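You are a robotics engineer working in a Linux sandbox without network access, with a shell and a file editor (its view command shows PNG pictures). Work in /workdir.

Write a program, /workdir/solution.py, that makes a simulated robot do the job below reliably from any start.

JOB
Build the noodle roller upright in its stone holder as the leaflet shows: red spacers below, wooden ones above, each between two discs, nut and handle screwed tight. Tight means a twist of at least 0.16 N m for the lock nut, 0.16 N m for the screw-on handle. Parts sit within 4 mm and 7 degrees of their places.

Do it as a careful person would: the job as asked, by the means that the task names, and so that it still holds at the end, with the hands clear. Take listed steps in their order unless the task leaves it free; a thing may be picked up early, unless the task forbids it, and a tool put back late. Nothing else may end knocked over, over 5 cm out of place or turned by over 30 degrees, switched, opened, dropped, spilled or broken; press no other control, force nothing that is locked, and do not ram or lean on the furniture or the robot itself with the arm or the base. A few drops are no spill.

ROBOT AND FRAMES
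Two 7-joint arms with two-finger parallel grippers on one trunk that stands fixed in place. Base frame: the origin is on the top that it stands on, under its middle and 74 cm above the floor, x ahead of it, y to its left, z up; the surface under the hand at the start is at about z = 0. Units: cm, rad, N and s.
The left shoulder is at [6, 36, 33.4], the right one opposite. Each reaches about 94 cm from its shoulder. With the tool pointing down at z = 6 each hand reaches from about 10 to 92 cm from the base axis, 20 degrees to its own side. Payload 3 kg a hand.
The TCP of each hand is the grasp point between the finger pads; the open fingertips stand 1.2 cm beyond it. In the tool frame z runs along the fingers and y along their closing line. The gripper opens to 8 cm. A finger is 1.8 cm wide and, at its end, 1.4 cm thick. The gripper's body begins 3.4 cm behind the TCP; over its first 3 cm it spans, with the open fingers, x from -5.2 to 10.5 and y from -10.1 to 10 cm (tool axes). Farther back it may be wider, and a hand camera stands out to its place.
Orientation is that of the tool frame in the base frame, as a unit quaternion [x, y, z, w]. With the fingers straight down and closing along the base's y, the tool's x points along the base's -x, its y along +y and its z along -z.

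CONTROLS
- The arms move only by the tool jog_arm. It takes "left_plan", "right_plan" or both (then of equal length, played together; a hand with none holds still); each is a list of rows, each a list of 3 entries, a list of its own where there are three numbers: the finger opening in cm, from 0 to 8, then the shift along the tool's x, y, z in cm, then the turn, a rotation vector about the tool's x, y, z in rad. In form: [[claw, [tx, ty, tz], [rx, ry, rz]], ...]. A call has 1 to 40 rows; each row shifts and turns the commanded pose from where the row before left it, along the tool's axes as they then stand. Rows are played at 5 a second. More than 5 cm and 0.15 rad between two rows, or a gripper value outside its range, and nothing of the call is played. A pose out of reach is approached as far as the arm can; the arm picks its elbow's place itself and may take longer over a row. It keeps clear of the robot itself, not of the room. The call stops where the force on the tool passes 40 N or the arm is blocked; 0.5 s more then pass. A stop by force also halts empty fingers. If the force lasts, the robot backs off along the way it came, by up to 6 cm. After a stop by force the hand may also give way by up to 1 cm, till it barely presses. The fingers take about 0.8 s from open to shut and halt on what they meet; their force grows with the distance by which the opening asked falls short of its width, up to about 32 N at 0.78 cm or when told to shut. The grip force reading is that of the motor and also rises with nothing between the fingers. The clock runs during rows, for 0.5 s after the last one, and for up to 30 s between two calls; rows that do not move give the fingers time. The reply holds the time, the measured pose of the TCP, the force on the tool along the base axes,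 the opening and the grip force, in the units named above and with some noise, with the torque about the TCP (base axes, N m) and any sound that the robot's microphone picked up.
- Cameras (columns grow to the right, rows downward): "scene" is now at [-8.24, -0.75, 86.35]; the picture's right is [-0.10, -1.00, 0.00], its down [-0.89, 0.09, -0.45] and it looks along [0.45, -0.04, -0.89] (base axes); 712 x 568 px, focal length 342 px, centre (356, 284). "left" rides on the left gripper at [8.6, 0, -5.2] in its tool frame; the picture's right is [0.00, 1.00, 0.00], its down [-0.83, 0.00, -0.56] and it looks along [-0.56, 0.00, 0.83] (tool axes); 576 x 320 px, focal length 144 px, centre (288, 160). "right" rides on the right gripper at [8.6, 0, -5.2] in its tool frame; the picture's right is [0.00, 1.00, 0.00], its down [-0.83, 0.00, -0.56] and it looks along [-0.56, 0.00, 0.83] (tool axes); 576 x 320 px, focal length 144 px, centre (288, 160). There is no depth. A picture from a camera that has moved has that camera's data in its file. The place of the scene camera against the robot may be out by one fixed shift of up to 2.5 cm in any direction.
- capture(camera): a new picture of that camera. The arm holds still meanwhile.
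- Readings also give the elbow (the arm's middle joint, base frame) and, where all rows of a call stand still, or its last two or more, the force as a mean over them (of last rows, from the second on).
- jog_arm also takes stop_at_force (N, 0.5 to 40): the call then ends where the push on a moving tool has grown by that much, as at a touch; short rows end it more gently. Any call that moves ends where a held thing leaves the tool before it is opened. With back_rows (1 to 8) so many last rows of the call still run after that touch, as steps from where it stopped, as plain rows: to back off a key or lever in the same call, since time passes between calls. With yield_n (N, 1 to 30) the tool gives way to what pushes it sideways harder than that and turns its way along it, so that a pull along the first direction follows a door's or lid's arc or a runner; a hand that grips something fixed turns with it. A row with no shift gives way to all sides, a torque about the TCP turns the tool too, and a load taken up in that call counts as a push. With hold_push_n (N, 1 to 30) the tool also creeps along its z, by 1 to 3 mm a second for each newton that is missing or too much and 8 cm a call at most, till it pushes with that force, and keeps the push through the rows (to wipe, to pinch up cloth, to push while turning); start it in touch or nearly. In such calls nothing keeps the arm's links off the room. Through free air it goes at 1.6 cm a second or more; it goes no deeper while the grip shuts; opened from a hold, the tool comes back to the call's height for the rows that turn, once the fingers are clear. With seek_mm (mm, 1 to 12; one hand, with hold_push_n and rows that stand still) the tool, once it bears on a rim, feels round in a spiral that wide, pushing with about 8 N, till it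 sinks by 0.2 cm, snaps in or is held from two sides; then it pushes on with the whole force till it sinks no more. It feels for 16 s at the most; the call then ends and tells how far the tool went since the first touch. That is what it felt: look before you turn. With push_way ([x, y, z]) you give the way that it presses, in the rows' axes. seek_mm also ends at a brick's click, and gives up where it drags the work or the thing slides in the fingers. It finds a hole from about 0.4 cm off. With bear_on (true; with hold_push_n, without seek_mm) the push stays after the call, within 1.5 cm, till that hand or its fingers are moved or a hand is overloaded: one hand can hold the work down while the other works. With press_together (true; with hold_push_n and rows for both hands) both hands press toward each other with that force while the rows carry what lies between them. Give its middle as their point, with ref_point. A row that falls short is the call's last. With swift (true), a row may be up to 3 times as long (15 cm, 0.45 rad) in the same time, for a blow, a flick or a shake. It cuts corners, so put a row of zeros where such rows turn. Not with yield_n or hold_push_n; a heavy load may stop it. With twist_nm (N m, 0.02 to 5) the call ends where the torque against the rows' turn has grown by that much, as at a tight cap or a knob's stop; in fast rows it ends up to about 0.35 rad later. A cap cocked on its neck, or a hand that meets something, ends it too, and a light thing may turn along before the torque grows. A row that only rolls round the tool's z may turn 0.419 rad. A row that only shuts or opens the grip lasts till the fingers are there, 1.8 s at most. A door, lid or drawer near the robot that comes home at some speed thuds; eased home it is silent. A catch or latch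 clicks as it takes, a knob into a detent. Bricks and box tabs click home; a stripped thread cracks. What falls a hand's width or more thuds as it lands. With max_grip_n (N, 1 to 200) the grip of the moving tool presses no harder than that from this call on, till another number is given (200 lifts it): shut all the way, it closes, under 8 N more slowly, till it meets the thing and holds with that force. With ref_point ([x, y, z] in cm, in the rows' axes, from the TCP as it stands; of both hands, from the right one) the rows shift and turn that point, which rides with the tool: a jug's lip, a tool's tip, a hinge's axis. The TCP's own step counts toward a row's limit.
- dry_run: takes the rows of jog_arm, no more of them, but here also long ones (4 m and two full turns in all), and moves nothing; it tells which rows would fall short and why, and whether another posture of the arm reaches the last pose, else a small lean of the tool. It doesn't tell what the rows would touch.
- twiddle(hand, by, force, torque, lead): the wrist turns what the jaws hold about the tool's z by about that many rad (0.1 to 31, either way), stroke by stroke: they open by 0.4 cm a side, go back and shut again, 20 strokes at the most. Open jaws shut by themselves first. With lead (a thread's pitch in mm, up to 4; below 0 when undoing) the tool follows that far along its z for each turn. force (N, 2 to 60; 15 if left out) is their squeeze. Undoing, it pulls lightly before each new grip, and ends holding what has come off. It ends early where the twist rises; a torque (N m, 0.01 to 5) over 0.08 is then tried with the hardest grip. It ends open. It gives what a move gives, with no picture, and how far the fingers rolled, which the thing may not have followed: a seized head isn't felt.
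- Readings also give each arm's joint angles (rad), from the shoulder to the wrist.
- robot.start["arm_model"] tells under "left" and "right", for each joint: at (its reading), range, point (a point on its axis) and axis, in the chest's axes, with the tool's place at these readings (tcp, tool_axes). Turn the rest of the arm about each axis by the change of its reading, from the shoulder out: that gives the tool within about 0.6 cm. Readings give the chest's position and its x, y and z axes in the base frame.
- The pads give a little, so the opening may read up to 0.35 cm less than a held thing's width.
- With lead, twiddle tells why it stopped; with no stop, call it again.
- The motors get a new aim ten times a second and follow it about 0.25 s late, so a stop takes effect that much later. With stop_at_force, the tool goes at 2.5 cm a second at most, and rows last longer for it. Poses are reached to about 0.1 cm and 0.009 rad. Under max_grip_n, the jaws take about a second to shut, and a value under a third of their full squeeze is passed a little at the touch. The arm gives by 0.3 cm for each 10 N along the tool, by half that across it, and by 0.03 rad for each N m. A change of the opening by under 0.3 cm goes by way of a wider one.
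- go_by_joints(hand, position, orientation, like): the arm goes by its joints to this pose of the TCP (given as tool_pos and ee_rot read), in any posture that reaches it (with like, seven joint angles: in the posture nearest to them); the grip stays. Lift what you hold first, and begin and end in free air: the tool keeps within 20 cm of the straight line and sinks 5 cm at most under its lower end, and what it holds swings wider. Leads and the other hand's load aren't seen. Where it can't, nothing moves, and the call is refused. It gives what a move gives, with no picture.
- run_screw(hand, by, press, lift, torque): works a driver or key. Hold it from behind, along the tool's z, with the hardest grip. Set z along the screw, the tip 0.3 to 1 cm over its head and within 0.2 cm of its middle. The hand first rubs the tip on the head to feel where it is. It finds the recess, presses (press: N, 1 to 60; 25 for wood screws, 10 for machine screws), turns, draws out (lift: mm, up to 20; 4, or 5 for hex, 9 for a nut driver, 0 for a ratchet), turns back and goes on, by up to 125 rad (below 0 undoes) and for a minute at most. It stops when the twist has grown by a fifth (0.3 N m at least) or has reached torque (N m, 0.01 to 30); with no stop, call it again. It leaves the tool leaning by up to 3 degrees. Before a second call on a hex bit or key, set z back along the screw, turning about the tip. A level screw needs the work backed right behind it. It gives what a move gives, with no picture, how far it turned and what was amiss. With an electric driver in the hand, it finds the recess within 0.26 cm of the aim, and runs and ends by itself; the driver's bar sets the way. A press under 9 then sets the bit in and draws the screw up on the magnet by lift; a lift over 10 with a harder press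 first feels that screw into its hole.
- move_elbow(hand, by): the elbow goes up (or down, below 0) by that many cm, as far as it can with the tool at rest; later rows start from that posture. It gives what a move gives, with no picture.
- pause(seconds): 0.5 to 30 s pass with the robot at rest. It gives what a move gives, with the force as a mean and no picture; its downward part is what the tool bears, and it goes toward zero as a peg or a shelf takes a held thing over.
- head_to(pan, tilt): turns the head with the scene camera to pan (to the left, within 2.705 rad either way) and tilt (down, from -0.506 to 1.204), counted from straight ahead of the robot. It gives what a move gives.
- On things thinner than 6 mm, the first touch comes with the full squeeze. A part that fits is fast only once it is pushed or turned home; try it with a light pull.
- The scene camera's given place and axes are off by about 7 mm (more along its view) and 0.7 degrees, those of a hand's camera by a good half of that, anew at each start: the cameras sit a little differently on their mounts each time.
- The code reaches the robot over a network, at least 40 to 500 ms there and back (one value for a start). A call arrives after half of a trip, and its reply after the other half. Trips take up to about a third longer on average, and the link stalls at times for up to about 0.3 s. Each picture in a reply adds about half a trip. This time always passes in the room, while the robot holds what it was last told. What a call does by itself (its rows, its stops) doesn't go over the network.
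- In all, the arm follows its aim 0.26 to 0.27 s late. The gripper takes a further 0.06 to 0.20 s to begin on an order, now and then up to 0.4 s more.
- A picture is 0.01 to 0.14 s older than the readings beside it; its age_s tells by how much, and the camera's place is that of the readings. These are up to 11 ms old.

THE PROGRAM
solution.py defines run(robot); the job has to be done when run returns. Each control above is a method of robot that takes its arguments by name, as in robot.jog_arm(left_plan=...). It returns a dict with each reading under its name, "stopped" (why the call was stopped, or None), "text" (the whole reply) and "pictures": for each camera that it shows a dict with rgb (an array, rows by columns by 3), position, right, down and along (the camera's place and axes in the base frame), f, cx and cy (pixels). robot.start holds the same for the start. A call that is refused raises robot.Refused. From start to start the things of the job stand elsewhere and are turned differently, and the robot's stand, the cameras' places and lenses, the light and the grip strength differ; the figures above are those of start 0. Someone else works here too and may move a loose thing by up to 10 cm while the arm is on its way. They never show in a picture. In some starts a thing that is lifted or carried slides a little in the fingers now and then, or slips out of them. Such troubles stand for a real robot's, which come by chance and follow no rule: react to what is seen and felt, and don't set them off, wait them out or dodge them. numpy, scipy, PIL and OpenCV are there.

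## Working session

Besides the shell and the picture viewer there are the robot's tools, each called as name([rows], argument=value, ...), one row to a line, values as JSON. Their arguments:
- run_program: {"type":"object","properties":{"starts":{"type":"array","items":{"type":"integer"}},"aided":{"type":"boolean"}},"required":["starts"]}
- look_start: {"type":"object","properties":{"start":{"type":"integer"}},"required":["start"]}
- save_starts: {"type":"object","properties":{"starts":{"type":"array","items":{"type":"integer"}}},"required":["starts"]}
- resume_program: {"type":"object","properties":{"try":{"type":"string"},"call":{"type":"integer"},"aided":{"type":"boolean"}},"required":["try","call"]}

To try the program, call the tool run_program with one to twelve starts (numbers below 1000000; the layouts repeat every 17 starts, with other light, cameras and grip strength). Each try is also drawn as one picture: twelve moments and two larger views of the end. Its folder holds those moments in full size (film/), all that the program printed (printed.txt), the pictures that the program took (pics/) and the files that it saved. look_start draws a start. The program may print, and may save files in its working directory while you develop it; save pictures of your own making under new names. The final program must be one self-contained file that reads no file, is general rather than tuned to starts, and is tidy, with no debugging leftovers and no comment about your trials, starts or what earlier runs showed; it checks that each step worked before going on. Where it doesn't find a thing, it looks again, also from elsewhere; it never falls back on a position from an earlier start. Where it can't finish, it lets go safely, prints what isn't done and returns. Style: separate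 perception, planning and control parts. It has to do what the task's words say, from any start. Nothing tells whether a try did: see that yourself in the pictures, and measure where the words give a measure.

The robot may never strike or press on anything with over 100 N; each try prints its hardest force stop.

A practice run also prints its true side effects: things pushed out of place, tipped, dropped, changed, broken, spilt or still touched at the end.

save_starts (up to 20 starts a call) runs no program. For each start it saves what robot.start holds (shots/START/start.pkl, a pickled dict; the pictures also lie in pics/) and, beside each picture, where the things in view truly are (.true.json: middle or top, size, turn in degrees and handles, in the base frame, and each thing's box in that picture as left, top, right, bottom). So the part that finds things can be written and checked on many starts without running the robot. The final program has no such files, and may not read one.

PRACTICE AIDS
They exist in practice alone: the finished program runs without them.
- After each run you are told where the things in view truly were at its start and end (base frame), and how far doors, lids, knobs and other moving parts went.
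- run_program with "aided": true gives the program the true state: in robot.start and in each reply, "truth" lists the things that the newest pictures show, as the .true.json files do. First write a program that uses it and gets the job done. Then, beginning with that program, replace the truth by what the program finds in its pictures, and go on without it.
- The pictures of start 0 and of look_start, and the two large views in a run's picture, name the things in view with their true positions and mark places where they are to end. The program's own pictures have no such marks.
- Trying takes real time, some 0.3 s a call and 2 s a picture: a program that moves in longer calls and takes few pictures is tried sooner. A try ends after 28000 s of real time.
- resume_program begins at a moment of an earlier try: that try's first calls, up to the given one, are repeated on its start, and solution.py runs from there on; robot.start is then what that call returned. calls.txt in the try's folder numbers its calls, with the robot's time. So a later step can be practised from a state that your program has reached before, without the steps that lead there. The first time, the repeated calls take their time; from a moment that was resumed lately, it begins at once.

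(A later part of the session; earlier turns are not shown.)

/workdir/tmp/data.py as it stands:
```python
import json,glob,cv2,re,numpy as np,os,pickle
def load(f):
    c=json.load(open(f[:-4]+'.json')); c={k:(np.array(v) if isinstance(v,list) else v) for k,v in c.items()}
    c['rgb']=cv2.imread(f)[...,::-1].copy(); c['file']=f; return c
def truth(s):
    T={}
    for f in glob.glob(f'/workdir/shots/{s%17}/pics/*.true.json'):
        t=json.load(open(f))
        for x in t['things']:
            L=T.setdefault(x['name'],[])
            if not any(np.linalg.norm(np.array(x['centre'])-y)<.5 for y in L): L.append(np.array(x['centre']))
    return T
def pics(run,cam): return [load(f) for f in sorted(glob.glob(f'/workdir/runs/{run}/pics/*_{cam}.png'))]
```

```bash
cd /workdir && cat src/d_act.py src/z_dev.py
```

```text
# ======================================================================================
# Control
# ======================================================================================

STILL, MOST_ROWS = [0.0, 0.0, 0.0], 40
LIGHT_GRIP, FULL_GRIP = 8.0, 200.0


class Setback(Exception):
    """A step has gone wrong and may be tried again."""


class Rig:
    """The robot, its latest readings and its two arms."""

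    def __init__(self, robot):
        self.robot, self.readings = robot, robot.start
        self.left, self.right = self.arms = [Arm(self, side) for side in SIDES]

    def call(self, control, **arguments):
        self.readings = getattr(self.robot, control)(**arguments)
        return self.readings["stopped"]


class Arm:
    """One arm. `aim` is the pose last commanded; `held` is the thing in its fingers, in tool axes."""

    def __init__(self, rig, side):
        self.rig, self.side, self.kin = rig, side, Kinematics(rig.robot.start, side)
        self.aim, self.claw, self.held, self.mount = self.pose, 8.0, None, np.zeros(6)
        self.random = np.random.default_rng(0)

    def read(self, name):
        return np.array(self.rig.readings[f"{self.side}_{name}"], float)

    @property
    def pose(self):
        return Pose(self.read("tool_pos"), Rotation.from_quat(self.read("ee_rot")).as_matrix())

    @property
    def joints(self):
        return self.read("joint angles")

    @property
    def width(self):
        return float(self.read("grip_width"))

    @property
    def other(self):
        return self.rig.right if self is self.rig.left else self.rig.left

    def hand(self):
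        return hand_balls(self.width, load_of(self.held) if self.held else NO_LOAD)

    def balls(self, hand):
        centres, radii = self.kin.balls(self.joints[None], hand)
        return centres[0], radii

    def look(self):
        shot = self.rig.robot.capture(camera=self.side)["pictures"][self.side]
        balls = [arm.balls(hand_balls(arm.width)) for arm in self.rig.arms]
        return Picture(shot, self.mount, [np.concatenate(part) for part in zip(*balls)])

    def jog(self, rows, **options):
        """Plays rows; tells whether the call was stopped or fell short."""
        stopped = self.rig.call("jog_arm", **{f"{self.side}_plan": rows}, **options)
        for _, shift, spin in rows:
            self.aim = Pose(self.aim.to_base(shift), self.aim.R @ turn(spin))
        return self.cut_short(stopped)

    def cut_short(self, stopped):
        """Takes stock after a move; tells whether it ended before its aim."""
        short = bool(stopped) or self.pose.apart(self.aim) > 0.9
        if short:
            self.aim = self.pose
        self.check_hold()
        return short

    def check_hold(self):
        if self.held and abs(self.width - 2 * self.held.kind.radius + 0.12) > 0.3 + 0.12 * self.held.kind.radius:
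            kind, self.held = self.held.kind, None
            raise Setback(f"the {kind.name} is not in the fingers")

    def rows_through(self, poses, step, rate):
        """Rows from the aim through the poses, none longer than `step` or turning more than `rate`."""
        rows = []
        for start, goal in zip([self.aim, *poses], poses):
            shift, spin = goal.p - start.p, turn_vector(start.R.T @ goal.R)
            count = int(max(1, np.ceil(np.linalg.norm(shift) / step), np.ceil(np.linalg.norm(spin) / rate)))
            rows += [[self.claw, (shift @ start.R @ turn(spin * k / count) / count).tolist(), (spin / count).tolist()]
                     for k in range(count)]
        return rows

    def follow(self, poses, step=3.0, rate=0.14, **options):
        """Jogs through the poses; tells whether it was stopped."""
        rows = self.rows_through(poses, step, rate) + [[self.claw, STILL, STILL]]
        return any(self.jog(rows[k:k + MOST_ROWS], **options) for k in range(0, len(rows), MOST_ROWS))

    def can_follow(self, poses):
        reply = self.rig.robot.dry_run(**{f"{self.side}_plan": self.rows_through(poses, 50.0, 1.0)})
        return "fall short" not in reply["text"]

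    def line(self, goal, step=3.0, **options):
        return self.follow([goal], step, **options)

    def shift(self, vector, step=3.0, **options):
        return self.line(self.aim.moved(vector), step, **options)

    def feel(self, vector, force=5.0):
        """Goes slowly and stops at a touch; tells whether there was one."""
        return self.shift(vector, 0.45, stop_at_force=force)

    def settle(self, point, target, tolerance=0.06):
        """Nudges the tool until a point of it, in tool axes, is at the target."""
        for _ in range(3):
            error = target - self.pose.to_base(point)
            if np.linalg.norm(error) < tolerance:
                return
            if self.shift(error):
                raise Setback("the hand was stopped")

    def grip(self, opening, rows=2, force=FULL_GRIP):
        self.claw = opening
        self.jog([[opening, STILL, STILL]] * rows, max_grip_n=force)

    def release(self, opening):
        self.held = None
        self.grip(opening, 3)

    def roll(self, angle, advance=0.0, rate=0.3, still=0, **options):
        """Turns about the tool's z while going along it; tells whether the call was cut short."""
        count = int(np.ceil(abs(angle) / rate))
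        rows = [[self.claw, [0.0, 0.0, advance / count], [0.0, 0.0, angle / count]]] * count
        return self.jog(rows + [[self.claw, STILL, STILL]] * still, **options)

    def hop(self, posture, pose):
        """Goes along a planned joint line; tells whether it got there. Close to things, where
        go_by_joints refuses, it goes in halves and jogs along the short pieces."""
        try:
            stopped = self.rig.call("go_by_joints", hand=self.side, position=pose.p.tolist(), like=posture.tolist(),
                                    orientation=Rotation.from_matrix(pose.R).as_quat().tolist())
        except self.rig.robot.Refused:
            line = np.linspace(self.joints, posture, 5)
            if np.abs(posture - line[0]).max() > 0.8:
                return self.hop(line[2], self.kin.pose(line[2])) and self.hop(posture, pose)
            return not self.follow([self.kin.pose(q) for q in line[1:-1]] + [pose])
        self.aim = pose
        if self.cut_short(stopped):
            raise Setback(f"the {self.side} arm was stopped on its way")
        return True

    def travel(self, moves, room, wrist=None):
        """Goes to the entry of the best move that can be reached, and returns that move; else None."""
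        planner = Planner(self.kin, room, self.hand(), self.other.balls(self.other.hand()), self.random)
        for move, posture in planner.ranked(moves, self.joints, wrist)[:12]:
            if self.pose.apart(move.entry) > 0.3 or np.abs(posture - self.joints).max() > 0.5:
                path = planner.path(self.joints, posture, 5.0) or planner.path(self.joints, posture, 2.5)
                if not path or not all(self.hop(q, move.entry if q is path[-1] else self.kin.pose(q)) for q in path):
                    continue
            if not move.way or self.can_follow(move.way):
                return move
        return None

    def reach(self, moves, room, purpose, wrist=None):
        move = self.travel(moves, room, wrist)
        if move is None:
            raise Setback(f"the {self.side} arm finds no way to {purpose}")
        return move




# ---------------- development only ----------------
import pickle, time, traceback, builtins, os
np.set_printoptions(suppress=True,linewidth=220,precision=2)
LOG=open('log.txt','w'); DEV=dict(n=0,t=0,truth=[],looks=[],job=None)
def log(*a): builtins.print(f"[{DEV['n']} {DEV['t']}]",*a,file=LOG,flush=True)
def print(*a): log('PRINT',*a); builtins.print(f"[{DEV['n']} {DEV['t']}]",*[str(x)[:900 if 'Trace' in str(x) or 'File' in str(x) else 130] for x in a])
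NAMES={DISC:'fluted disc',RED:'short spacer',WOOD:'long spacer',NUT:'lock nut',HANDLE:'screw-on handle',HOLDER:'stone holder',SPINDLE:'roller spindle'}
def tru(t):
    c=[x for x in DEV['truth'] if x['name']==NAMES.get(t.kind)]
    if not c: return ''
    x=min(c,key=lambda x:np.linalg.norm(np.array(x['centre'])-t.centre)); return f"true{x['centre']} tilt {x['tilt']} err{t.centre-x['centre']}"
def ts(t): return 'None' if t is None else f"{t.kind.name} {t.centre} {'' if abs(t.axis[2]-1)<1e-6 else t.axis}"
REAL={}
class Proxy:
    def __init__(s,r): s.r=r; s.start={**(pickle.load(open(RESUME,'rb'))['start'] if RESUME else {}),**r.start}; s.Refused=r.Refused
    def __getattr__(s,name):
        def f(**kw):
            DEV['n']+=1
            t0=time.time()
            try: r=getattr(s.r,name)(**kw)
            except s.Refused as e:
                REAL['refused']=REAL.get('refused',np.zeros(2))+(1,time.time()-t0)
                log('REFUSED',name,kw.get('hand'),np.array(kw.get('position',0)),str(e)[:150]); raise
            DEV['t']=r.get('t',DEV['t']); REAL[name]=REAL.get(name,np.zeros(2))+(1,time.time()-t0)
            if name=='dry_run':
                log('DRY',r['text'][:300].replace('\n',' | ')); return r
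            if name=='capture':
                DEV['truth']=r.get('truth',[]); return r
            side=kw.get('hand') or ('left' if 'left_plan' in kw else 'right')
            extra=[l[:170] for l in r['text'].split('\n') if not l.startswith(('t:','stops so','left_','right_','chest','head','left joints','right joints'))]
            log(' ',side[0],name[:3],len(kw.get(side+'_plan',[])) or '',{k:v for k,v in kw.items() if k in('stop_at_force','twist_nm')} or '',r[side+'_tool_pos'],'F',r[side+'_wrist_force'],'T',r[side+'_wrist_torque'],'w',r[side+'_grip_width'],'q',np.array(r[side+'_joint angles']),'g',r[side+'_grasp_force'],extra or '')
            return r
        return f
def wrap(owner,name,after):
    g=owner[name] if isinstance(owner,dict) else getattr(owner,name)
    def f(*a,**k):
        t=time.process_time(); r=g(*a,**k); after(r,time.process_time()-t,*a,**k); return r
    owner.__setitem__(name,f) if isinstance(owner,dict) else setattr(owner,name,f)
G=globals()
def _look(r,dt,arm):
    r.n=DEV['n']; DEV['looks'].append(dict(n=DEV['n'],side=arm.side,mount=arm.mount.copy(),pose=(arm.pose.p,arm.pose.R),balls=[np.concatenate(p) for p in zip(*[a.balls(hand_balls(a.width)) for a in arm.rig.arms])],truth=DEV['truth'],held=arm.held and (arm.held.kind.name,arm.held.centre.copy(),arm.held.axis.copy()),tip=DEV['job'].layout.tip))
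    log('LOOK',arm.side)
wrap(Arm,'look',_look)
def _survey(r,dt,L,high,low=()):
    log(f'SURVEY {r} {dt:.1f}s pics {len(high)}+{len(low)} missing',{k.name:v for k,v in L.missing().items()},ts(L.holder),L.leaflet and L.leaflet[1])
    if low:
        for t in L.loose: log('      ',ts(t),tru(t))
        if L.tip is None: pickle.dump(dict(leaflet=L.leaflet,holder=L.holder.centre,loose=[(t.kind.name,t.centre,t.axis) for t in L.loose]),open('layout.pkl','wb'))
wrap(Layout,'survey',_survey)
wrap(G,'calibrate',lambda r,dt,*a: log(f'CALIB {dt:.1f}s',[(a.mount[:3],np.degrees(a.mount[3:])) for a in DEV['job'].rig.arms]))
wrap(G,'find_near',lambda r,dt,t,*a: log('NEAR',ts(r),'moved',r and r.centre-t.centre,tru(r or t)))
def _tip(r,dt,tip,P,d):
    c=[x for x in DEV['truth'] if x['name']=='roller spindle']
    log('TIP',r,'moved',None if r is None else r-tip,c and (c[0]['centre'],c[0]['tilt'],c[0]['yaw']))
wrap(G,'find_tip',_tip)
wrap(G,'find_held',lambda r,dt,h,pose,P: log('HELD',ts(h),'->',r and r.centre-h.centre,tru(h.carried(pose))))
wrap(Layout,'shows_on_top',lambda r,dt,L,P,k: log('ONTOP',k.name,r))
wrap(Layout,'disturbed',lambda r,dt,L,P: r and log('DISTURBED'))
wrap(Arm,'travel',lambda r,dt,arm,moves,*a,**k: log(f'TRAVEL {arm.side} {dt:.1f}s of {len(moves)} cost',r and round(r.cost,2),'q',arm.joints))
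wrap(Job,'sight_spindle',lambda r,dt,J,arm: log('SPINDLE in hand',ts(arm.held),tru(arm.held.carried(arm.pose)),ts(J.layout.holder),tru(J.layout.holder)))
KINDS={k.name:k for k in (DISC,RED,WOOD,NUT,HANDLE,SPINDLE,HOLDER)}
def plain(t): return t and (t.kind.name,t.centre,t.axis)
def unplain(t): return t and Thing(KINDS[t[0]],np.array(t[1]),np.array(t[2]))
def save(s,name):
    L=s.layout
    pickle.dump(dict(step=name,start={k:v for k,v in s.rig.robot.start.items() if k in('arm_model','chest position','chest axes')},leaflet=L.leaflet,holder=plain(L.holder),loose=[plain(t) for t in L.loose],tip=L.tip,mounted=[k.name for k in L.mounted],
        mounts=[a.mount for a in s.rig.arms],claws=[a.claw for a in s.rig.arms],steadying=bool(s.steadying)),open(f"state{DEV['n']}.pkl",'wb'))
_init=Job.__init__
def init(s,robot):
    _init(s,robot); DEV['job']=s; DEV['skip']=None
    if RESUME:
        S=pickle.load(open(RESUME,'rb')); L=s.layout; DEV['skip']=S['step']; DEV['n']=int(RESUME.split('state')[1][:-4])
        L.leaflet,L.holder,L.loose,L.tip,L.mounted=S['leaflet'],unplain(S['holder']),[unplain(t) for t in S['loose']],S['tip'],[KINDS[k] for k in S['mounted']]
        for a,m,c in zip(s.rig.arms,S['mounts'],S['claws']): a.mount[:]=m; a.claw=c
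        s.steadying=S['steadying']
Job.__init__=init
_attempt=Job.attempt
def attempt(s,name,step):
    if DEV['skip'] not in(None,name): return True
    DEV['skip']=None; save(s,name)
    log('STEP',name); r=_attempt(s,name,step); pickle.dump(DEV['looks'],open('looks.pkl','wb'))
    if STOP_AFTER and STOP_AFTER in name: save(s,[n for n,_ in s.steps()][[n for n,_ in s.steps()].index(name)+1]); raise KeyboardInterrupt
    return r
Job.attempt=attempt
_run=run
def run(robot):
    t=time.time()
    try: _run(Proxy(robot))
    except KeyboardInterrupt: pass
    except Exception: print(traceback.format_exc()[-900:]); pickle.dump(DEV['looks'],open('looks.pkl','wb'))
    log('REAL',round(time.time()-t),'cpu',round(time.process_time()),REAL)
```

```bash
cd /workdir && cat src/e_job.py
```

```text
# ======================================================================================
# The job
# ======================================================================================

ATTEMPTS = 5
VIEWS = ((np.pi, 29.0), (-np.pi / 2, 20.0), (0.0, 24.0), (np.pi / 2, 19.0))    # yaw and distance
TRIALS = ((0, 0), (0, 0), (0.22, 0), (-0.22, 0), (0, 0.22), (0, -0.22), (0.45, 0), (-0.45, 0),
          (0.3, 0.3), (-0.3, 0.3), (0.3, -0.3), (-0.3, -0.3))                  # offsets over a hole
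CRAMPED = 3.5               # a grasp that costs more than this leaves the hand little room
SHORT_SLIDE = 3.5           # a part may slide this far to its seat by itself
WRIST_START, STROKE = 0.8, np.pi
SNUG, TIGHT, ENOUGH = 0.1, 0.28, 0.2                                           # twists in N m


class Job:
    def __init__(self, robot):
        self.rig, self.layout = Rig(robot), Layout()
        self.left, self.right = self.rig.arms
        self.taken_at = {}          # for an arm with a part, the pose in which it took it
        self.steadying = None       # the move by which the right hand holds the spindle
        self.unscrewed = None       # the part that sits on the thread and is not tight yet

    def steps(self):
        """What is to be done, in order."""
        return ([("finding the parts", self.first_look), ("standing the spindle in the holder", self.stand_spindle)]
                + [(f"part {number} of the stack ({kind.name})", lambda number=number: self.stack(number))
                   for number, kind in enumerate(STACK, 1)]
                + [(f"screwing the {kind.name} tight", lambda kind=kind: self.screw_on(kind)) for kind in (NUT, HANDLE)]
                + [("the last check", self.finish)])

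    def attempt(self, name, step):
        """Does a step; after a setback it clears the hands, looks at everything again and starts over."""
        for attempt in range(ATTEMPTS):
            try:
                if attempt:
                    self.clear_hands()
                    self.look_around()
                step()
                return True
            except (Setback, self.rig.robot.Refused) as setback:
                print(f"Setback in {name}: {setback}")
        return False

    @property
    def room(self):
        return room_of(self.layout)

    # ---- Looking

    def rest(self, arm):
        arm.reach(rest_moves(arm.side), self.room, "its rest")

    def first_look(self):
        if self.layout.holder is None:
            for arm in self.rig.arms:
                arm.shift(max(38 - arm.pose.p[2], 0) * UP)
            self.look_around()
        if self.layout.missing():
            self.look_around()

    def look_around(self):
        """Looks from both rests and then from several sides; the views also trim the cameras' mounts."""
        layout = self.layout
        for arm in self.rig.arms:
            self.rest(arm)
        if not layout.survey([arm.look() for arm in self.rig.arms]):
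            raise Setback("the leaflet or the holder is not to be seen")
        high, low = [], []
        for arm, sign in zip(self.rig.arms, (1, -1)):
            own = [thing.centre for thing in layout.loose if sign * (thing.centre[1] - layout.holder.centre[1]) > 0]
            spot = np.mean(own + [layout.holder.centre + 14 * sign * EY] * 3, 0)
            for yaw, distance in VIEWS:
                if arm.travel(view_moves(spot, yaw, distance, self.room), self.room):
                    low.append(arm.look())
            self.rest(arm)
            high.append(arm.look())
        if layout.tip is None:
            layout.survey(high, low)
            marks = [thing for thing in layout.loose if thing.upright and thing.kind in (DISC, RED, WOOD)]
            calibrate(marks + [layout.holder], high + low, [layout.leaflet])
        layout.survey(high, low)

    # ---- Taking and putting back

    def approach(self, kind, moves, arms):
        """Brings the first of the arms that gets there over one of the grasps; returns it and the move."""
        for arm in arms if moves else ():
            if self.layout.disturbed(arm.look()):
                raise Setback("a part is no longer where it was")
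            arm.grip(opening_for(kind), 1)
            move = arm.travel(moves, self.room)
            if move:
                return arm, move
            self.rest(arm)
        return None

    def fetch(self, kind, arms):
        """Lifts a loose part of this kind; returns the arm that holds it."""
        found = self.approach(kind, grasp_moves(self.layout, kind), arms)
        if not found:
            raise Setback(f"no {kind.name} is within reach")
        return self.lift(*found)

    def take(self, arm, move):
        """Looks at the part once more, goes down round it and closes the fingers."""
        layout, name, planned = self.layout, move.thing.kind.name, move.way[0]
        if arm.pose.p[2] > planned.p[2] + HOVER + 1 and arm.feel((planned.p[2] + HOVER - arm.aim.p[2]) * UP):
            raise Setback(f"something is in the way above the {name}")
        picture = arm.look()
        thing = find_near(move.thing, [picture], layout.wedges(), layout.others(move.thing))
        if thing is None or np.linalg.norm(thing.centre - move.thing.centre) > 1.5 or layout.disturbed(picture):
            raise Setback(f"the {name} or a part beside it is no longer where it was")
        thing.axis = thing.axis * np.sign(thing.axis @ move.thing.axis)
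        goal = grasp_pose(thing, turn_onto(move.thing.axis, thing.axis) @ planned.R, move.offset)
        if arm.line(Pose(np.r_[goal.p[:2], arm.aim.p[2]], goal.R)) or arm.feel(goal.p - arm.aim.p, 6.0):
            raise Setback(f"the fingers did not get round the {name}")
        arm.settle(np.zeros(3), goal.p, 0.12)
        pose = self.taken_at[arm.side] = arm.pose
        arm.grip(0.0)
        arm.held = thing.carried(pose.inverse())
        arm.held.axis[1] = 0.0
        arm.held.axis = unit(arm.held.axis) * (np.sign(arm.held.axis[0]) if not thing.upright else 1.0)
        arm.held.centre[1] = 0.0
        layout.loose.remove(move.thing)
        arm.check_hold()

    def lift(self, arm, move):
        self.take(arm, move)
        arm.shift(HOVER * UP, 1.8)
        return arm

    def put_back(self, arm):
        pose, kind = self.taken_at[arm.side], arm.held.kind
        arm.reach([Move(pose.moved(rise * UP), [pose], 0.1 * rise) for rise in (HOVER, 2 * HOVER)], self.room,
                  f"put the {kind.name} back")
        arm.feel(pose.p - arm.aim.p)
        arm.release(opening_for(kind))
        arm.shift(HOVER * UP)

    def back_off(self, arm):
        """Draws a hand that is near something away from it."""
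        if self.room.hand_gap([arm.pose], arm.hand())[0] < 3 or arm.pose.p[2] < 6:
            level_tool = abs(arm.pose.R[2, 2]) < 0.7 and not arm.held
            arm.feel(WAY_OUT * (-unit(arm.pose.R[:, 2] * (1, 1, 0)) if level_tool else UP), 15.0)

    def clear_hands(self):
        """Leaves both hands open, empty and away from things."""
        self.steadying = None
        for arm in self.rig.arms:
            if not arm.held:
                arm.grip(max(arm.claw, 4.8), 3)
            self.back_off(arm)
        for arm in self.rig.arms:
            if arm.held:
                self.put_back(arm)

    # ---- The spindle

    def fetch_spindle(self):
        """Lifts the spindle at its balance point. Where the hand has no room there, it first draws it clear."""
        layout = self.layout
        for _ in range(3):
            roomy = [move for move in grasp_moves(layout, SPINDLE) if move.cost < CRAMPED]
            found = self.approach(SPINDLE, roomy, self.rig.arms)
            if found:
                return self.lift(*found)
            found = self.approach(SPINDLE, pulling_moves(layout), self.rig.arms)
            if not found:
                break
            arm, move = found
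            self.take(arm, move)
            arm.shift(move.goal.p - move.way[0].p + 0.2 * UP, 0.5, stop_at_force=8.0)
            arm.feel(-0.2 * UP)
            layout.loose.append(arm.held.carried(arm.pose))
            arm.release(opening_for(SPINDLE))
            arm.shift(HOVER * UP)
        return self.fetch(SPINDLE, self.rig.arms)

    def stand_spindle(self):
        layout = self.layout
        if layout.tip is not None:
            return
        arm = self.fetch_spindle()
        mouth = layout.holder.centre + HOLDER.length / 2 * UP
        moves = upright_moves(arm.held, mouth, 4.0, HOLDER.length - BORE_FLOOR)
        arm.reach(clear_moves(moves, self.room, hand_balls(arm.width), 0.5), self.room, "the holder")
        self.sight_spindle(arm)
        mouth = layout.holder.centre + HOLDER.length / 2 * UP
        held = arm.held.carried(arm.pose)
        arm.line(arm.aim.turned(turn_vector(turn_onto(held.axis, UP)), held.foot))
        for offset in TRIALS[1:]:
            arm.settle(arm.held.foot, mouth + 1.6 * np.r_[offset, 0] + 0.8 * UP)
            arm.feel((BORE_FLOOR - mouth[2] - 1.6) * UP, 6.0)
            if arm.held.carried(arm.pose).foot[2] < BORE_FLOOR + 1.0:
                break
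            arm.shift(1.0 * UP)
        else:
            raise Setback("the spindle does not go into the holder")
        layout.tip = np.r_[arm.held.carried(arm.pose).centre[:2], TIP_HEIGHT]
        arm.release(4.0)
        self.back_off(arm)
        self.rest(arm)
        self.sight_tip(arm)

    def sight_spindle(self, arm):
        """Has the other hand's camera look at the holder and at the grip that hangs over it."""
        layout, watcher, pictures = self.layout, arm.other, []
        sign = 1 if watcher is self.right else -1
        for bearing in (sign * 0.75, sign * 1.85):
            if watcher.travel(view_moves(layout.holder.centre + 6 * UP, bearing, 27.0, self.room, 0.4), self.room):
                pictures.append(watcher.look())
        self.rest(watcher)
        held = arm.held.carried(arm.pose)
        grip = locate(held.piece(GRIP, GRIP_AT), pictures, np.diag([1.2, 1.2, 0.5]))
        holder = locate(layout.holder, pictures, level(0.4))
        if grip is None or holder is None:
            raise Setback("the holder or the spindle's grip is not where it should be")
        pinch = held.centre + ((arm.pose.p - held.centre) @ held.axis) * held.axis
        axis = unit(pinch - grip.centre)
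        layout.holder = holder
        arm.held = Thing(SPINDLE, grip.centre - GRIP_AT * axis, axis).carried(arm.pose.inverse())

    def sight_tip(self, arm):
        """Finds the standing spindle's tip from above, from two sides."""
        layout, pictures = self.layout, []
        for yaw in (-np.pi / 2, np.pi) if arm is self.left else (np.pi / 2, np.pi):
            if arm.travel(view_moves(layout.tip, yaw, 13.5, self.room), self.room):
                pictures.append(arm.look())
        self.rest(arm)
        tip = find_tip(layout.tip, pictures, 0.8)
        if tip is None:
            layout.tip = None
            raise Setback("the spindle does not stand in the holder")
        layout.tip = tip

    # ---- Discs and spacers

    def sight_load(self, arm, in_hand):
        """Looks at the tip and, if wished, at how the part that hangs over it sits in the fingers."""
        layout = self.layout
        arm.settle(arm.held.foot, layout.tip + 3.0 * UP, 0.5)
        picture, pose = arm.look(), arm.pose
        tip = find_tip(layout.tip, [picture], 0.25)
        if tip is None:
            raise Setback("the spindle's tip is not where it was")
        layout.tip = tip if np.linalg.norm(tip - layout.tip) > 0.2 else (tip + layout.tip) / 2
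        arm.held = in_hand and find_held(arm.held, pose, picture) or arm.held

    def slide_on(self, arm, depth, enough, lower=False):
        """Brings the held part `depth` over the tip; it is on once it has sunk by `enough`.
        A part that comes down on the tip tells by that how deep it hangs in the fingers."""
        layout, kind = self.layout, arm.held.kind
        moves = upright_moves(arm.held, layout.tip, 3.2, depth)
        move = arm.reach(lowering_moves(layout, arm.held, moves) if lower else moves, self.room, "the spindle's tip")
        sideways = move.entry.R[:, 1]
        for number, offset in enumerate(TRIALS):
            if number < 2:
                self.sight_load(arm, in_hand=number == 1)
            arm.settle(arm.held.foot, layout.tip + offset[0] * np.cross(UP, sideways) + offset[1] * sideways + 0.9 * UP)
            arm.feel(-(0.9 + depth) * UP, 4.0)
            sunk = layout.tip[2] - arm.held.carried(arm.pose).foot[2]
            if sunk > enough:
                return
            if sunk < -0.15:
                arm.held = arm.held.at(arm.held.centre + sunk * arm.held.axis)
            arm.shift(0.9 * UP)
        raise Setback(f"the {kind.name} does not go over the tip")

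    def lower(self, arm):
        """Takes a part down the spindle to its seat. The tip would meet a hand that points down, so the
        hand first swings round the part, which the spindle keeps level between lightly closed fingers."""
        held, arm.held = arm.held.carried(arm.pose), None
        arm.grip(0.0, 2, LIGHT_GRIP)
        for _ in range(3):
            if not arm.follow(swing_poses(arm.aim, held.centre, 10), rate=0.08, stop_at_force=15.0):
                break
        goal = arm.aim.moved((self.layout.stack_top() + LET_GO - held.foot[2]) * UP)
        for _ in range(4):
            if not arm.line(goal, 0.5, stop_at_force=12.0) or arm.pose.apart(goal) < 1.5:
                break
            arm.shift(0.4 * UP)

    def stack(self, number):
        layout, kind = self.layout, STACK[number - 1]
        if len(layout.mounted) >= number:
            return
        sides = [thing.centre[1] - layout.holder.centre[1] for thing in layout.loose if thing.kind is kind]
        arm = self.fetch(kind, self.rig.arms[::1 if sides and np.median(sides) > -6 else -1])
        depth = 1.5 + kind.length / 2
        deep = TIP_HEIGHT - depth - layout.stack_top() > SHORT_SLIDE
        self.slide_on(arm, depth, 1.1, deep)
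        if deep:
            self.lower(arm)
        arm.release(opening_for(kind))
        self.back_off(arm)
        arrived = layout.shows_on_top(arm.look(), kind)
        if not arrived:
            self.look_around()
            arrived = layout.missing()[kind] > 0
        if not arrived:
            raise Setback(f"the {kind.name} has fallen beside the spindle")
        layout.mounted.append(kind)
        self.rest(arm)

    # ---- Nut and handle

    def steady(self):
        """The right hand takes the spindle's grip so that it cannot turn along."""
        arm = self.right
        arm.grip(5.0, 1)
        move = arm.reach(steadying_moves(self.layout), self.room, "the spindle's grip")
        way = unit(move.goal.p - move.entry.p)
        if arm.feel(move.goal.p - 2 * way - arm.aim.p):
            raise Setback("the hand met something beside the holder")
        arm.settle(np.zeros(3), move.goal.p - 2 * way)
        if arm.feel(2 * way, 4.0):
            raise Setback("the hand met something beside the spindle's grip")
        arm.settle(np.zeros(3), move.goal.p, 0.1)
        arm.grip(0.0)
        if abs(arm.width - 2.5) > 0.35:
            raise Setback("the fingers do not hold the spindle's grip")
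        self.steadying = move

    def screw_on(self, kind):
        layout, arm = self.layout, self.left
        if kind in layout.mounted and self.unscrewed is None:
            return
        if self.unscrewed is None:
            self.fetch(kind, [arm])
            if not self.steadying:
                self.rest(arm)
                self.steady()
            depth = TIP_HEIGHT - (SEATS[kind] + TRAVEL - kind.length / 2)
            self.slide_on(arm, depth + 0.5, 0.6 * depth)
            self.unscrewed = Thing(kind, arm.held.carried(arm.pose).centre)
            layout.mounted.append(kind)
            arm.release(4.8)
            self.back_off(arm)
        if not self.steadying:
            self.steady()
        self.screw_down(arm)
        self.unscrewed = None
        self.rest(arm)

    def screw_down(self, arm):
        """Turns the part on the thread, stroke by stroke, until it is home and tight."""
        part = self.unscrewed
        kind, above = part.kind, 2.0 if part.kind is HANDLE else 0.85
        poses = [Pose(part.centre + above * UP, pointing_down(yaw)) for yaw in np.arange(24) * np.pi / 12]
        move = arm.reach([Move(pose.moved(HOVER * UP), [pose]) for pose in poses], self.room,
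                         f"the {kind.name}", WRIST_START)
        seen = locate(part, [arm.look()], level(0.15))
        if seen is None:
            self.layout.mounted.remove(kind)
            self.unscrewed = None
            raise Setback(f"the {kind.name} does not sit on the thread")
        if arm.feel(move.goal.p - arm.aim.p):
            raise Setback(f"the fingers met something beside the {kind.name}")
        for _ in range(24):
            arm.settle(above * UP, part.centre, 0.12)
            arm.grip(0.0)
            if abs(arm.width - 2 * kind.radius) > 0.5:
                raise Setback(f"the fingers miss the {kind.name}")
            start, advance = arm.aim, np.clip(part.centre[2] - SEATS[kind], 0.0, PITCH * STROKE / (2 * np.pi))
            snug = arm.roll(STROKE, advance, twist_nm=SNUG)
            part.centre = part.centre - advance * UP
            tight = snug and self.tighten(arm)
            arm.grip(4.0, 2)
            if tight:
                break
            turned = turn_vector(start.R.T @ arm.aim.R @ turn(-STROKE / 2 * UP))[2] + STROKE / 2
            arm.roll(-turned, rate=0.4)
        else:
            raise Setback(f"the {kind.name} does not come tight")
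        arm.shift(HOVER * UP)
        seen = locate(part.at([*part.centre[:2], SEATS[kind]]), [arm.look()], [0.4 * UP, 0.03 * EX, 0.03 * EY])
        if seen and seen.centre[2] > SEATS[kind] + 0.5:
            raise Setback(f"the {kind.name} is tight above its seat")

    def tighten(self, arm):
        """Turns on in small steps until the twist is well over what is asked; tells whether it got there."""
        twists = []
        for _ in range(12):
            arm.roll(0.05, rate=0.025, still=5)
            twists.append(arm.read("wrist_torque")[2])
            if len(twists) > 1 and np.mean(twists[-2:]) > TIGHT:
                return True
        return np.mean(twists[-4:]) > ENOUGH

    def finish(self):
        self.clear_hands()
        for arm in self.rig.arms:
            self.rest(arm)


def run(robot):
    job = Job(robot)
    steps = job.steps()
    for number, (name, step) in enumerate(steps):
        if not job.attempt(name, step):
            job.attempt("letting go", job.clear_hands)
            print("Not done: " + "; ".join(name for name, _ in steps[number:]))
            return
    print("The roller stands in its holder, with the nut and the handle tight.")
```

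View /workdir/start0/pics/000_scene.png

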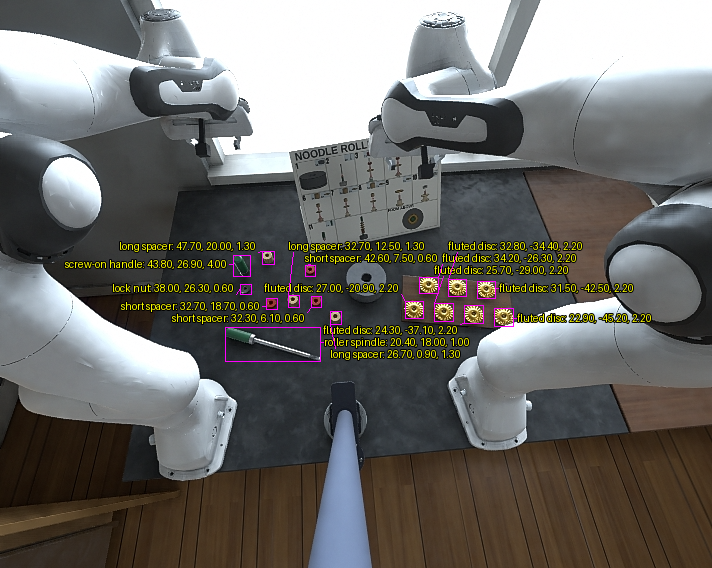

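```bash
cd /workdir && ls runs | tail -30; ls runs/020_start9 | head -50; cat tmp/lib.py tmp/rp.py tmp/cl.py; ls tmp shots
```

```text
015_start4
015_start5
015_start6
015_start7
015_start8
015_start9
016_start7
017_start1
017_start10
017_start13
017_start2
017_start4
017_start7
018_start0
018_start2
018_start4
018_start7
019_start0
020_start1
020_start10
020_start11
020_start13
020_start14
020_start2
020_start3
020_start4
020_start5
020_start6
020_start8
020_start9
calls.txt
film
film.png
layout.pkl
log.txt
looks.pkl
pics
printed.txt
solution.py
state0.pkl
state1146.pkl
state123.pkl
state152.pkl
state182.pkl
state208.pkl
state238.pkl
state265.pkl
state290.pkl
state317.pkl
state32.pkl
state344.pkl
state408.pkl
state433.pkl
state489.pkl
state69.pkl
state97.pkl
import sys,os,time; sys.path.insert(0,'/workdir/tmp')
from data import *
for f in ('a_head','b_see','c_plan'): exec(compile(open(f'/workdir/src/{f}.py').read(),f,'exec'))
np.set_printoptions(suppress=True,linewidth=200,precision=2)
CAM=Pose(np.array([8.6,0,-5.2]),np.array([[0,1,0],[-.83,0,-.56],[-.56,0,.83]]).T)
CAM.R=Rotation.from_matrix(CAM.R).as_matrix()
def tool_of(c):
    R=np.array([c['right'],c['down'],c['along']]).T@CAM.R.T
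    return Pose(c['position']-R@CAM.p,R)
def mk(c,mount,opening=8):
    T=tool_of(c); b=hand_balls(opening)
    P=Picture(c,mount,(T.to_base(b[:,:3]),b[:,3])); P.file=c['file']; P.tool=T; P.raw=c['rgb']; return P
KN={'fluted disc':DISC,'short spacer':RED,'long spacer':WOOD,'lock nut':NUT,'screw-on handle':HANDLE,'stone holder':HOLDER}
ZC={DISC:2.2,RED:.625,WOOD:1.25,NUT:.55,HANDLE:4,HOLDER:2.5}
def things(s):
    return [Thing(KN[k],np.array([c[0],c[1],ZC[KN[k]]])) for k,L in truth(s).items() if k in KN for c in L]
def tile(P,thing,sg=None,half=None,size=200):
    px,n,rim=outline(P,thing); c=P.project(thing.centre)
    sh=0 if sg is None else sg.pixel-c
    half=half or max(np.abs(px-c).max()*1.4,10); k=size/2/half
    M=np.array([[k,0,size/2-k*c[0]],[0,k,size/2-k*c[1]]])
    im=cv2.warpAffine(np.ascontiguousarray(P.raw[...,::-1]),M,(size,size),flags=cv2.INTER_CUBIC)
    im=np.clip(im*1.3,0,255).astype('u1')
    for p in px+sh: cv2.circle(im,tuple((M@np.r_[p,1]).round().astype(int).tolist()),1,(255,0,255),-1) if 0 else im.__setitem__(tuple(np.clip((M@np.r_[p,1]).round().astype(int),0,size-1)[::-1]),(255,0,255))
    cv2.putText(im,os.path.basename(P.file)[:-4]+('' if sg is None else f' {sg.support:.2f}'),(2,12),0,.4,(0,255,255))
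    return im
def mont(ims,cols,out='/workdir/tmp/a.png'):
    ims=list(ims)
    while len(ims)%cols: ims.append(np.zeros_like(ims[0]))
    cv2.imwrite(out,np.vstack([np.hstack(ims[k:k+cols]) for k in range(0,len(ims),cols)]))
KINDS={k.name:k for k in (DISC,RED,WOOD,NUT,HANDLE,SPINDLE,HOLDER)}
def looks(run,pick=lambda l:True):
    L=pickle.load(open(f'/workdir/runs/{run}/looks.pkl','rb')); last={l['side']:l['mount'] for l in L}
    fs=sorted(f for f in glob.glob(f'/workdir/runs/{run}/pics/*.png') if not os.path.basename(f).startswith('000')); out=[]
    fs.sort(key=lambda f:int(os.path.basename(f).split('_')[0]))
    for l,f in zip(L,fs):
        l['pose']=Pose(*l['pose']); l['held']=l['held'] and Thing(KINDS[l['held'][0]],*l['held'][1:])
        if not pick(l): continue
        assert l['side'] in f,(f,l['side'])
        c=load(f); P=Picture(c,last[l['side']],l['balls']); P.file=f; P.raw=c['rgb']; P.l=l; P.run=run; out.append(P)
    return out
def true(P,name): return [x for x in P.l['truth'] if x['name']==name]
from pl import *
import re
def state(run,n):
    S=pickle.load(open(f'/workdir/runs/{run}/state{n}.pkl','rb')); un=lambda t: t and Thing(KINDS[t[0]],np.array(t[1]),np.array(t[2]))
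    L=Layout(S['leaflet'],un(S['holder']),[un(t) for t in S['loose']],S['tip'],[KINDS[k] for k in S['mounted']])
    K={d:Kinematics(S['start'],d) for d in SIDES}; Q={}
    for l in open(f'/workdir/runs/{run}/log.txt'):
        m=re.match(r'\[(\d+) .*?\]\s+([lr]) (go_|jog).* q \[([^\]]*)\]',l)
        if m and int(m[1])<=n: Q['left' if m[2]=='l' else 'right']=np.array(m[4].split(),float)
    return L,K,Q
rng=np.random.default_rng(1)
def planner(L,K,Q,d,w):
    o=SIDES[d=='left']; c,r=K[o].balls(Q[o][None],hand_balls(8.))
    return Planner(K[d],room_of(L),hand_balls(w),(c[0],r),rng)
def report(L,K,Q,kind,moves=None):
    moves=grasp_moves(L,kind) if moves is None else moves
    print(kind.name,[t.centre for t in L.loose if t.kind is kind],'tip',L.tip,'leaflet',L.leaflet[1],'moves',len(moves),sorted(round(m.cost,1) for m in moves)[:8])
    for d in SIDES:
        P=planner(L,K,Q,d,opening_for(kind)); t=time.time(); R=P.ranked(moves,Q[d])
        ok=[bool(P.path(Q[d],q,5.) or P.path(Q[d],q,2.5)) for m,q in R[:12]]
        print('  ',d,'ranked',len(R),'paths',np.array(ok,int),round(time.time()-t,1))
        for m,q in R[:3]: print('      ',round(m.cost,1),'lean',round(m.goal.R[2,0],2),'rise',round(m.entry.p[2]-m.goal.p[2]),np.ravel(P.gaps(q[None])),q)
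if __name__=='__main__':
    for run,step,kind in (('020_start6','screwing the lock',NUT),('020_start10','part 12',WOOD),('020_start11','part 12',WOOD),('020_start5','part 13',DISC)):
        n=[int(l[1:].split()[0]) for l in open(f'/workdir/runs/{run}/log.txt') if 'STEP '+step in l][0]
        print(run,n); report(*state(run,n),kind)
import sys,re
run=sys.argv[1]; a=int(sys.argv[2]); b=int(sys.argv[3]); keep=sys.argv[4] if len(sys.argv)>4 else ''
for l in open(f'/workdir/runs/{run}/log.txt'):
    m=re.match(r'\[(\d+) ([\d.]+)\] (.*)',l)
    if not m or not a<=int(m[1])<=b: continue
    t=m[3]
    if t.startswith(('      ','LOOK')): continue
    t=re.sub(r"\{'stop_at_force': ([\d.]+)\}",r'sf',t); t=re.sub(r"\{'twist_nm': ([\d.]+)\}",r'tw',t)
    t=re.sub(r'\[["\']stopped in row (\d+) \(\w+ hand\): (the force on the tool changed|.{0,50}).*',lambda m:f'STOP{m[1]} '+('' if 'changed' in m[2] else m[2]),t)
    t=t.replace(', ',' ').replace('  ',' ')
    if 'T' not in keep: t=re.sub(r' T \[[^\]]*\]','',t)
    if 'q' not in keep: t=re.sub(r' q \[[^\]]*\] g \S+','',t)
    print(m[1],t.strip()[:170])
shots:
0
1
10
11
12
13
14
15
16
2
3
4
5
6
7
8
9

tmp:
a.png
build.sh
cl.py
crop.py
data.py
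h1.py
last.sh
lay0.pkl
lay1.pkl
lay10.pkl
lay11.pkl
lay12.pkl
lay13.pkl
lay14.pkl
lay15.pkl
lay16.pkl
lay2.pkl
lay3.pkl
lay4.pkl
lay5.pkl
lay6.pkl
lay7.pkl
lay8.pkl
lay9.pkl
leaf.py
leaf003.png
leaf005.png
leaf008.png
leaf010.png
leaf012.png
lg.sh
lib.py
m.png
m0.png
m12.png
m6.png
mont.py
mounts.pkl
p1.py
p10.py
p11.py
p12.py
p13.py
p14.py
p15.py
p16.py
p17.py
p18.py
p2.py
p3.py
p4.py
p5.py
p6.py
p7.py
p8.py
p9.py
pl.py
rect.py
rp.py
show.py
t1.py
t10.py
t11.py
t12.py
t13.py
t14.py
t15.py
t2.py
t3.py
t4.py
t5.py
t6.py
t7.py
t8.py
t9.py
v20.py
v21.py
v22.py
```

```bash
cd /workdir && grep -n "STEP\|PRINT" runs/020_start9/log.txt | tail -20; python3 tmp/cl.py 020_start9 489 600 | head -130
```

```text
167:[97 209.5] STEP part 2 of the stack (red spacer)
200:[123 257.6] STEP part 3 of the stack (disc)
236:[152 309.1] STEP part 4 of the stack (red spacer)
273:[182 365.3] STEP part 5 of the stack (disc)
306:[208 419.9] STEP part 6 of the stack (red spacer)
343:[238 476.7] STEP part 7 of the stack (disc)
377:[265 525.3] STEP part 8 of the stack (wooden spacer)
409:[290 570.8] STEP part 9 of the stack (disc)
443:[317 616.5] STEP part 10 of the stack (wooden spacer)
477:[344 662.3] STEP part 11 of the stack (disc)
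550:[408 749.8] STEP part 12 of the stack (wooden spacer)
582:[433 789.1] STEP part 13 of the stack (disc)
647:[489 862.0] STEP screwing the lock nut tight
662:[501 880.5] PRINT Setback in screwing the lock nut tight: the lock nut is not in the fingers
864:[679 1204.9] PRINT Setback in screwing the lock nut tight: the lock nut does not come tight
1040:[837 1501.1] PRINT Setback in screwing the lock nut tight: the lock nut does not come tight
1219:[998 1799.4] PRINT Setback in screwing the lock nut tight: the lock nut does not come tight
1385:[1146 2081.7] PRINT Setback in screwing the lock nut tight: the lock nut does not come tight
1386:[1146 2081.7] STEP letting go
1391:[1150 2091.6] PRINT Not done: screwing the lock nut tight; screwing the handle tight; the last check
489 r go_  [41.95 -45.97 32.98] F [0.7 0.6 -0.4] w 6.81
489 TRAVEL right 0.1s of 9 cost 0.0 q [ 1.07 -1.27 -1.02 2.51 -0.95 1.62 -1.2 ]
489 STEP screwing the lock nut tight
491 l jog 1 [42.01 35.95 32.97] F [0.1 0.6 0.1] w 4.76
492 l go_  [37.8 23.71 46.54] F [-0.4 0.3 0.6] w 4.76
493 l go_  [44.89 18.9 27.0] F [-1.1 -0.5 -1.1] w 4.76
494 l go_  [19.27 26.94 8.85] F [-0.6 -0.6 0.1] w 4.76
495 l go_  [29.37 28.59 8.33] F [0.2 -0.2 -0.4] w 4.76
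496 DRY every row is in reach
496 TRAVEL left 0.9s of 46 cost 0.0 q [-0.42 0.24 0.89 2.7  2.58 -0.34 1.51]
497 NEAR lock nut [29.35 28.74 0.55] moved [0.05 0.17 0. ] true[29.3 28.8 0.6] tilt 0 err[ 0.05 -0.06 -0.05]
498 l jog 2 [29.4 28.78 8.37] F [0.2 0.5 1.1] w 4.76
499 l jog 17 sf [29.31 28.76 1.38] F [-0.1 0.0 0.3] w 4.76
500 l jog 2 [29.31 28.76 1.37] F [-0.1 0.0 -0.9] w 2.82
501 l jog 5 [29.33 28.81 8.44] F [0.0 -0.1 0.2] w 0.0
501 PRINT Setback in screwing the lock nut tight: the lock nut is not in the fingers
502 l jog 3 [29.34 28.8 8.42] F [-0.6 0.3 0.9] w 4.86
503 r jog 3 [41.99 -45.98 33.03] F [-0.2 0.3 -0.2] w 6.81
504 l go_  [30.61 29.8 17.86] F [-0.4 -0.1 1.1] w 4.86
505 l go_  [41.95 36.0 32.97] F [-0.7 0.4 1.1] w 4.86
505 TRAVEL left 0.4s of 9 cost 0.0 q [ 0.03 -0.59 -0.03 2.64 -0.02 1.09 -1.91]
505 TRAVEL right 0.1s of 9 cost 0.0 q [ 1.07 -1.27 -1.02 2.51 -0.95 1.62 -1.2 ]
507 SURVEY True 2.1s pics 2+0 missing {} holder [31.45 -8.64 2.5 ] [-43.92 62.06 16.83 25.17 26.5 ]
508 l go_  [39.72 20.5 20.53] F [0.5 0.0 -0.1] w 4.86
509 l go_  [51.54 1.89 38.16] F [-0.5 1.0 -0.2] w 4.86
510 l go_  [36.68 15.91 22.76] F [-0.1 -0.3 0.6] w 4.86
510 TRAVEL left 0.5s of 54 cost 0.0 q [ 1.65 -0.8 -1.11 2.72 -0.84 1.04 -1.93]
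512 l go_  [31.63 16.73 14.82] F [0.4 0.0 -0.2] w 4.86
512 TRAVEL left 0.3s of 60 cost 0.0 q [ 1.22 -0.36 -0.71 2.95 -0.48 0.52 -0.6 ]
514 l go_  [28.91 15.89 18.42] F [0.4 0.0 0.6] w 4.86
514 TRAVEL left 0.2s of 60 cost 0.0 q [ 1.23 -0.58 -0.64 2.98 -0.53 0.71 1.09]
516 l go_  [36.6 15.52 14.0] F [0.3 0.4 0.6] w 4.86
516 TRAVEL left 0.2s of 53 cost 0.6 q [ 1.94 -1.21 -1.53 2.71 -1.38 1.26 -3.23]
518 l go_  [52.75 27.53 36.21] F [-0.7 0.0 0.7] w 4.86
519 l go_  [41.5 26.59 25.75] F [0.1 -0.4 0.1] w 4.86
520 l go_  [41.97 36.02 33.03] F [0.6 -0.2 -0.1] w 4.86
520 TRAVEL left 0.5s of 9 cost 0.0 q [ 0.04 -0.58 -0.04 2.64 -0.03 1.09 -1.9 ]
522 r go_  [38.37 -22.6 26.37] F [0.9 -0.8 -0.1] w 6.81
522 TRAVEL right 0.2s of 42 cost 0.4 q [ 1.6 -1.22 -1.12 2.69 -1.02 1.44 -1.95]
524 r go_  [37.49 -13.51 36.82] F [-0.8 0.4 0.4] w 6.81
525 r go_  [31.47 -11.45 34.37] F [0.2 -0.1 0.1] w 6.81
525 TRAVEL right 0.2s of 19 cost 2.2 q [ 2.04 -1.24 -0.95 2.55 -0.88 1.61 -3.15]
527 r go_  [36.26 -11.73 44.48] F [1.3 -0.6 -0.9] w 6.81
528 r go_  [28.97 -22.67 27.25] F [0.2 0.5 -0.2] w 6.81
528 TRAVEL right 0.2s of 37 cost 1.6 q [ 1.22 -1.13 -0.72 2.94 -0.67 1.29 1.09]
530 r go_  [40.77 -27.69 25.61] F [0.6 0.5 -0.2] w 6.81
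531 r go_  [36.48 -22.94 14.04] F [0.8 0.5 0.1] w 6.81
531 TRAVEL right 0.2s of 54 cost 0.6 q [ 1.03 -0.29 -0.73 2.92 -0.44 0.48 -0.87]
533 r go_  [40.0 -26.44 22.16] F [0.1 -1.1 0.1] w 6.81
534 r go_  [42.02 -46.01 33.01] F [0.4 0.2 0.2] w 6.81
534 TRAVEL right 0.1s of 9 cost 0.0 q [ 0.68 -0.82 -0.84 2.57 -0.6  1.26 -1.5 ]
535 SURVEY True 5.9s pics 2+8 missing {} holder [31.44 -8.57 2.5 ] [-43.95 62.09 16.81 25.19 26.5 ]
537 l jog 1 [42.0 36.01 33.0] F [-0.5 0.4 0.5] w 4.86
538 l go_  [49.88 36.82 21.19] F [0.4 -0.3 0.5] w 4.86
539 l go_  [29.04 41.13 7.75] F [-0.3 1.2 0.4] w 4.86
540 l go_  [27.43 36.24 8.39] F [-0.7 -0.4 0.2] w 4.86
541 DRY every row is in reach
541 TRAVEL left 0.3s of 102 cost 0.6 q [ 0.66 0.27 -0.9  2.73 -2.53 -0.43 -0.29]
542 NEAR lock nut [27.37 36.32 0.55] moved [0.07 0.12 0. ] true[27.3 36.4 0.6] tilt 180 err[ 0.07 -0.08 -0.05]
543 l jog 2 [27.45 36.35 8.51] F [0.1 0.3 -0.6] w 4.86
544 l jog 17 sf [27.37 36.4 1.53] F [-0.6 -0.4 0.5] w 4.86
545 l jog 2 [27.37 36.39 1.52] F [0.4 0.1 -0.2] w 2.83
546 l jog 5 [27.46 36.36 8.54] F [0.2 -0.7 0.6] w 2.83
547 l go_  [55.38 48.14 28.43] F [0.8 0.8 -0.8] w 2.83
548 REFUSED go_by_joints left [50.07 17.72 42.39] it found no way there; nothing moved
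549 REFUSED go_by_joints left [61.67 25.26 39.86] it found no way there; nothing moved
550 l go_  [61.25 34.77 33.09] F [-0.2 0.8 -1.8] w 2.83
551 l go_  [61.67 25.24 39.9] F [0.2 -0.4 -0.4] w 2.83
552 l go_  [50.07 17.71 42.37] F [-0.5 -0.2 -0.3] w 2.83
553 l go_  [42.02 36.0 33.02] F [-1.1 0.2 -0.3] w 2.83
553 TRAVEL left 0.3s of 9 cost 0.0 q [ 0.06 -0.59 -0.05 2.64 -0.03 1.09 -1.89]
554 r jog 1 [42.02 -46.02 33.0] F [-0.1 -0.5 -1.0] w 5.04
555 r go_  [31.72 -29.63 16.34] F [-0.1 0.0 0.0] w 5.04
556 r go_  [33.51 -15.37 7.31] F [0.4 0.5 -0.2] w 5.04
557 DRY every row is in reach
557 TRAVEL right 0.2s of 32 cost 0.94 q [-0.07 0.44 0.17 2.61 1.27 1.26 0.12]
558 r jog 10 sf [32.1 -11.6 7.35] F [0.0 0.4 0.1] w 5.04
559 r jog 2 [32.11 -11.61 7.35] F [-0.5 0.5 0.2] w 5.04
560 r jog 6 sf [31.55 -9.78 7.21] F [0.0 0.0 0.8] w 5.04
561 r jog 2 [31.52 -9.74 7.37] F [0.0 -0.5 -0.7] w 5.04
562 r jog 2 [31.75 -9.72 7.43] F [5.6 2.1 0.7] w 2.53
563 l go_  [36.0 26.08 28.07] F [0.6 -0.4 -0.2] w 2.83
564 l go_  [39.77 9.63 23.13] F [-0.1 0.7 -1.3] w 2.83
565 l go_  [42.55 -6.93 38.64] F [-0.4 -0.1 -0.7] w 2.83
566 l go_  [31.23 -8.95 32.13] F [0.1 -0.4 -0.9] w 2.83
567 DRY every row is in reach
567 TRAVEL left 0.5s of 48 cost 0.0 q [-0.61 0.48 1.76 2.15 -0.4  1.13 -1.53]
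568 TIP [30.9 -8.8 27.4] moved [-0.29 0.17 0. ] ([31.2 -8.6 14.2] 1 -121.0)
569 l jog 2 [30.9 -8.79 29.9] F [0.5 0.3 -0.6] w 2.83
570 l jog 2 [30.92 -8.79 29.79] F [0.0 0.4 -1.3] w 2.83
571 l jog 8 sf [30.92 -8.77 26.66] F [-0.3 0.8 -0.2] w 2.83
572 l jog 3 [30.92 -8.77 26.66] F [0.2 -0.5 0.7] w 4.81
573 l jog 14 sf [30.92 -8.79 32.07] F [-0.9 -1.0 0.3] w 4.81
574 l go_  [30.88 -8.79 33.54] F [0.4 -1.0 -0.3] w 4.81
575 DRY every row is in reach
575 TRAVEL left 0.2s of 24 cost 0.0 q [-0.55 0.68 1.82 2.14 -0.69 1.27 0.79]
577 l jog 17 sf [30.88 -8.75 26.57] F [-0.1 -0.4 -0.3] w 4.81
578 l jog 2 [30.85 -8.8 26.55] F [0.4 0.7 0.2] w 2.73
579 l jog 11 tw [30.89 -8.79 26.56] F [1.9 1.6 5.5] w 2.73
580 l jog 2 [30.92 -8.82 26.59] F [-0.1 0.3 0.2] w 4.05
581 l jog 8 [30.97 -8.77 26.39] F [-0.1 0.4 0.3] w 4.05
582 l jog 2 [30.87 -8.78 26.38] F [-0.1 0.0 0.0] w 2.76
583 l jog 11 tw [30.95 -8.8 26.43] F [1.3 0.9 5.2] w 2.76
584 l jog 2 [30.96 -8.8 26.44] F [-0.2 0.6 0.6] w 3.95
585 l jog 8 [30.85 -8.8 26.24] F [-0.8 0.6 -0.4] w 3.95
586 l jog 2 [30.93 -8.83 26.38] F [0.4 0.0 0.6] w 3.95
587 l jog 2 [30.94 -8.83 26.38] F [-0.2 -0.3 -0.2] w 2.74
588 l jog 11 tw [30.92 -8.72 26.43] F [0.4 -0.7 4.0] w 2.74
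589 l jog 2 [30.93 -8.72 26.31] F [0.5 0.4 0.7] w 3.93
590 l jog 8 [30.93 -8.81 26.33] F [-0.9 0.6 0.3] w 3.93
591 l jog 2 [30.93 -8.8 26.33] F [0.2 -0.1 0.9] w 2.76
592 l jog 11 tw [30.98 -8.81 26.31] F [0.1 0.2 6.0] w 2.76
593 l jog 2 [31.02 -8.82 26.31] F [-0.9 0.1 -0.2] w 4.03
594 l jog 8 [30.91 -8.81 26.13] F [-0.9 0.3 0.7] w 4.03
595 l jog 2 [30.92 -8.79 26.16] F [0.8 0.0 0.9] w 2.8
596 l jog 11 tw [30.93 -8.81 26.18] F [0.1 0.8 2.6] w 2.79
597 l jog 2 [30.85 -8.78 26.08] F [0.1 -0.3 0.2] w 3.98
598 l jog 8 [30.95 -8.76 26.07] F [0.1 1.2 0.5] w 3.98
599 l jog 2 [30.94 -8.81 26.08] F [0.2 -0.1 -0.6] w 2.81
600 l jog 11 tw [30.96 -8.73 26.11] F [0.5 1.0 2.1] w 2.81
```

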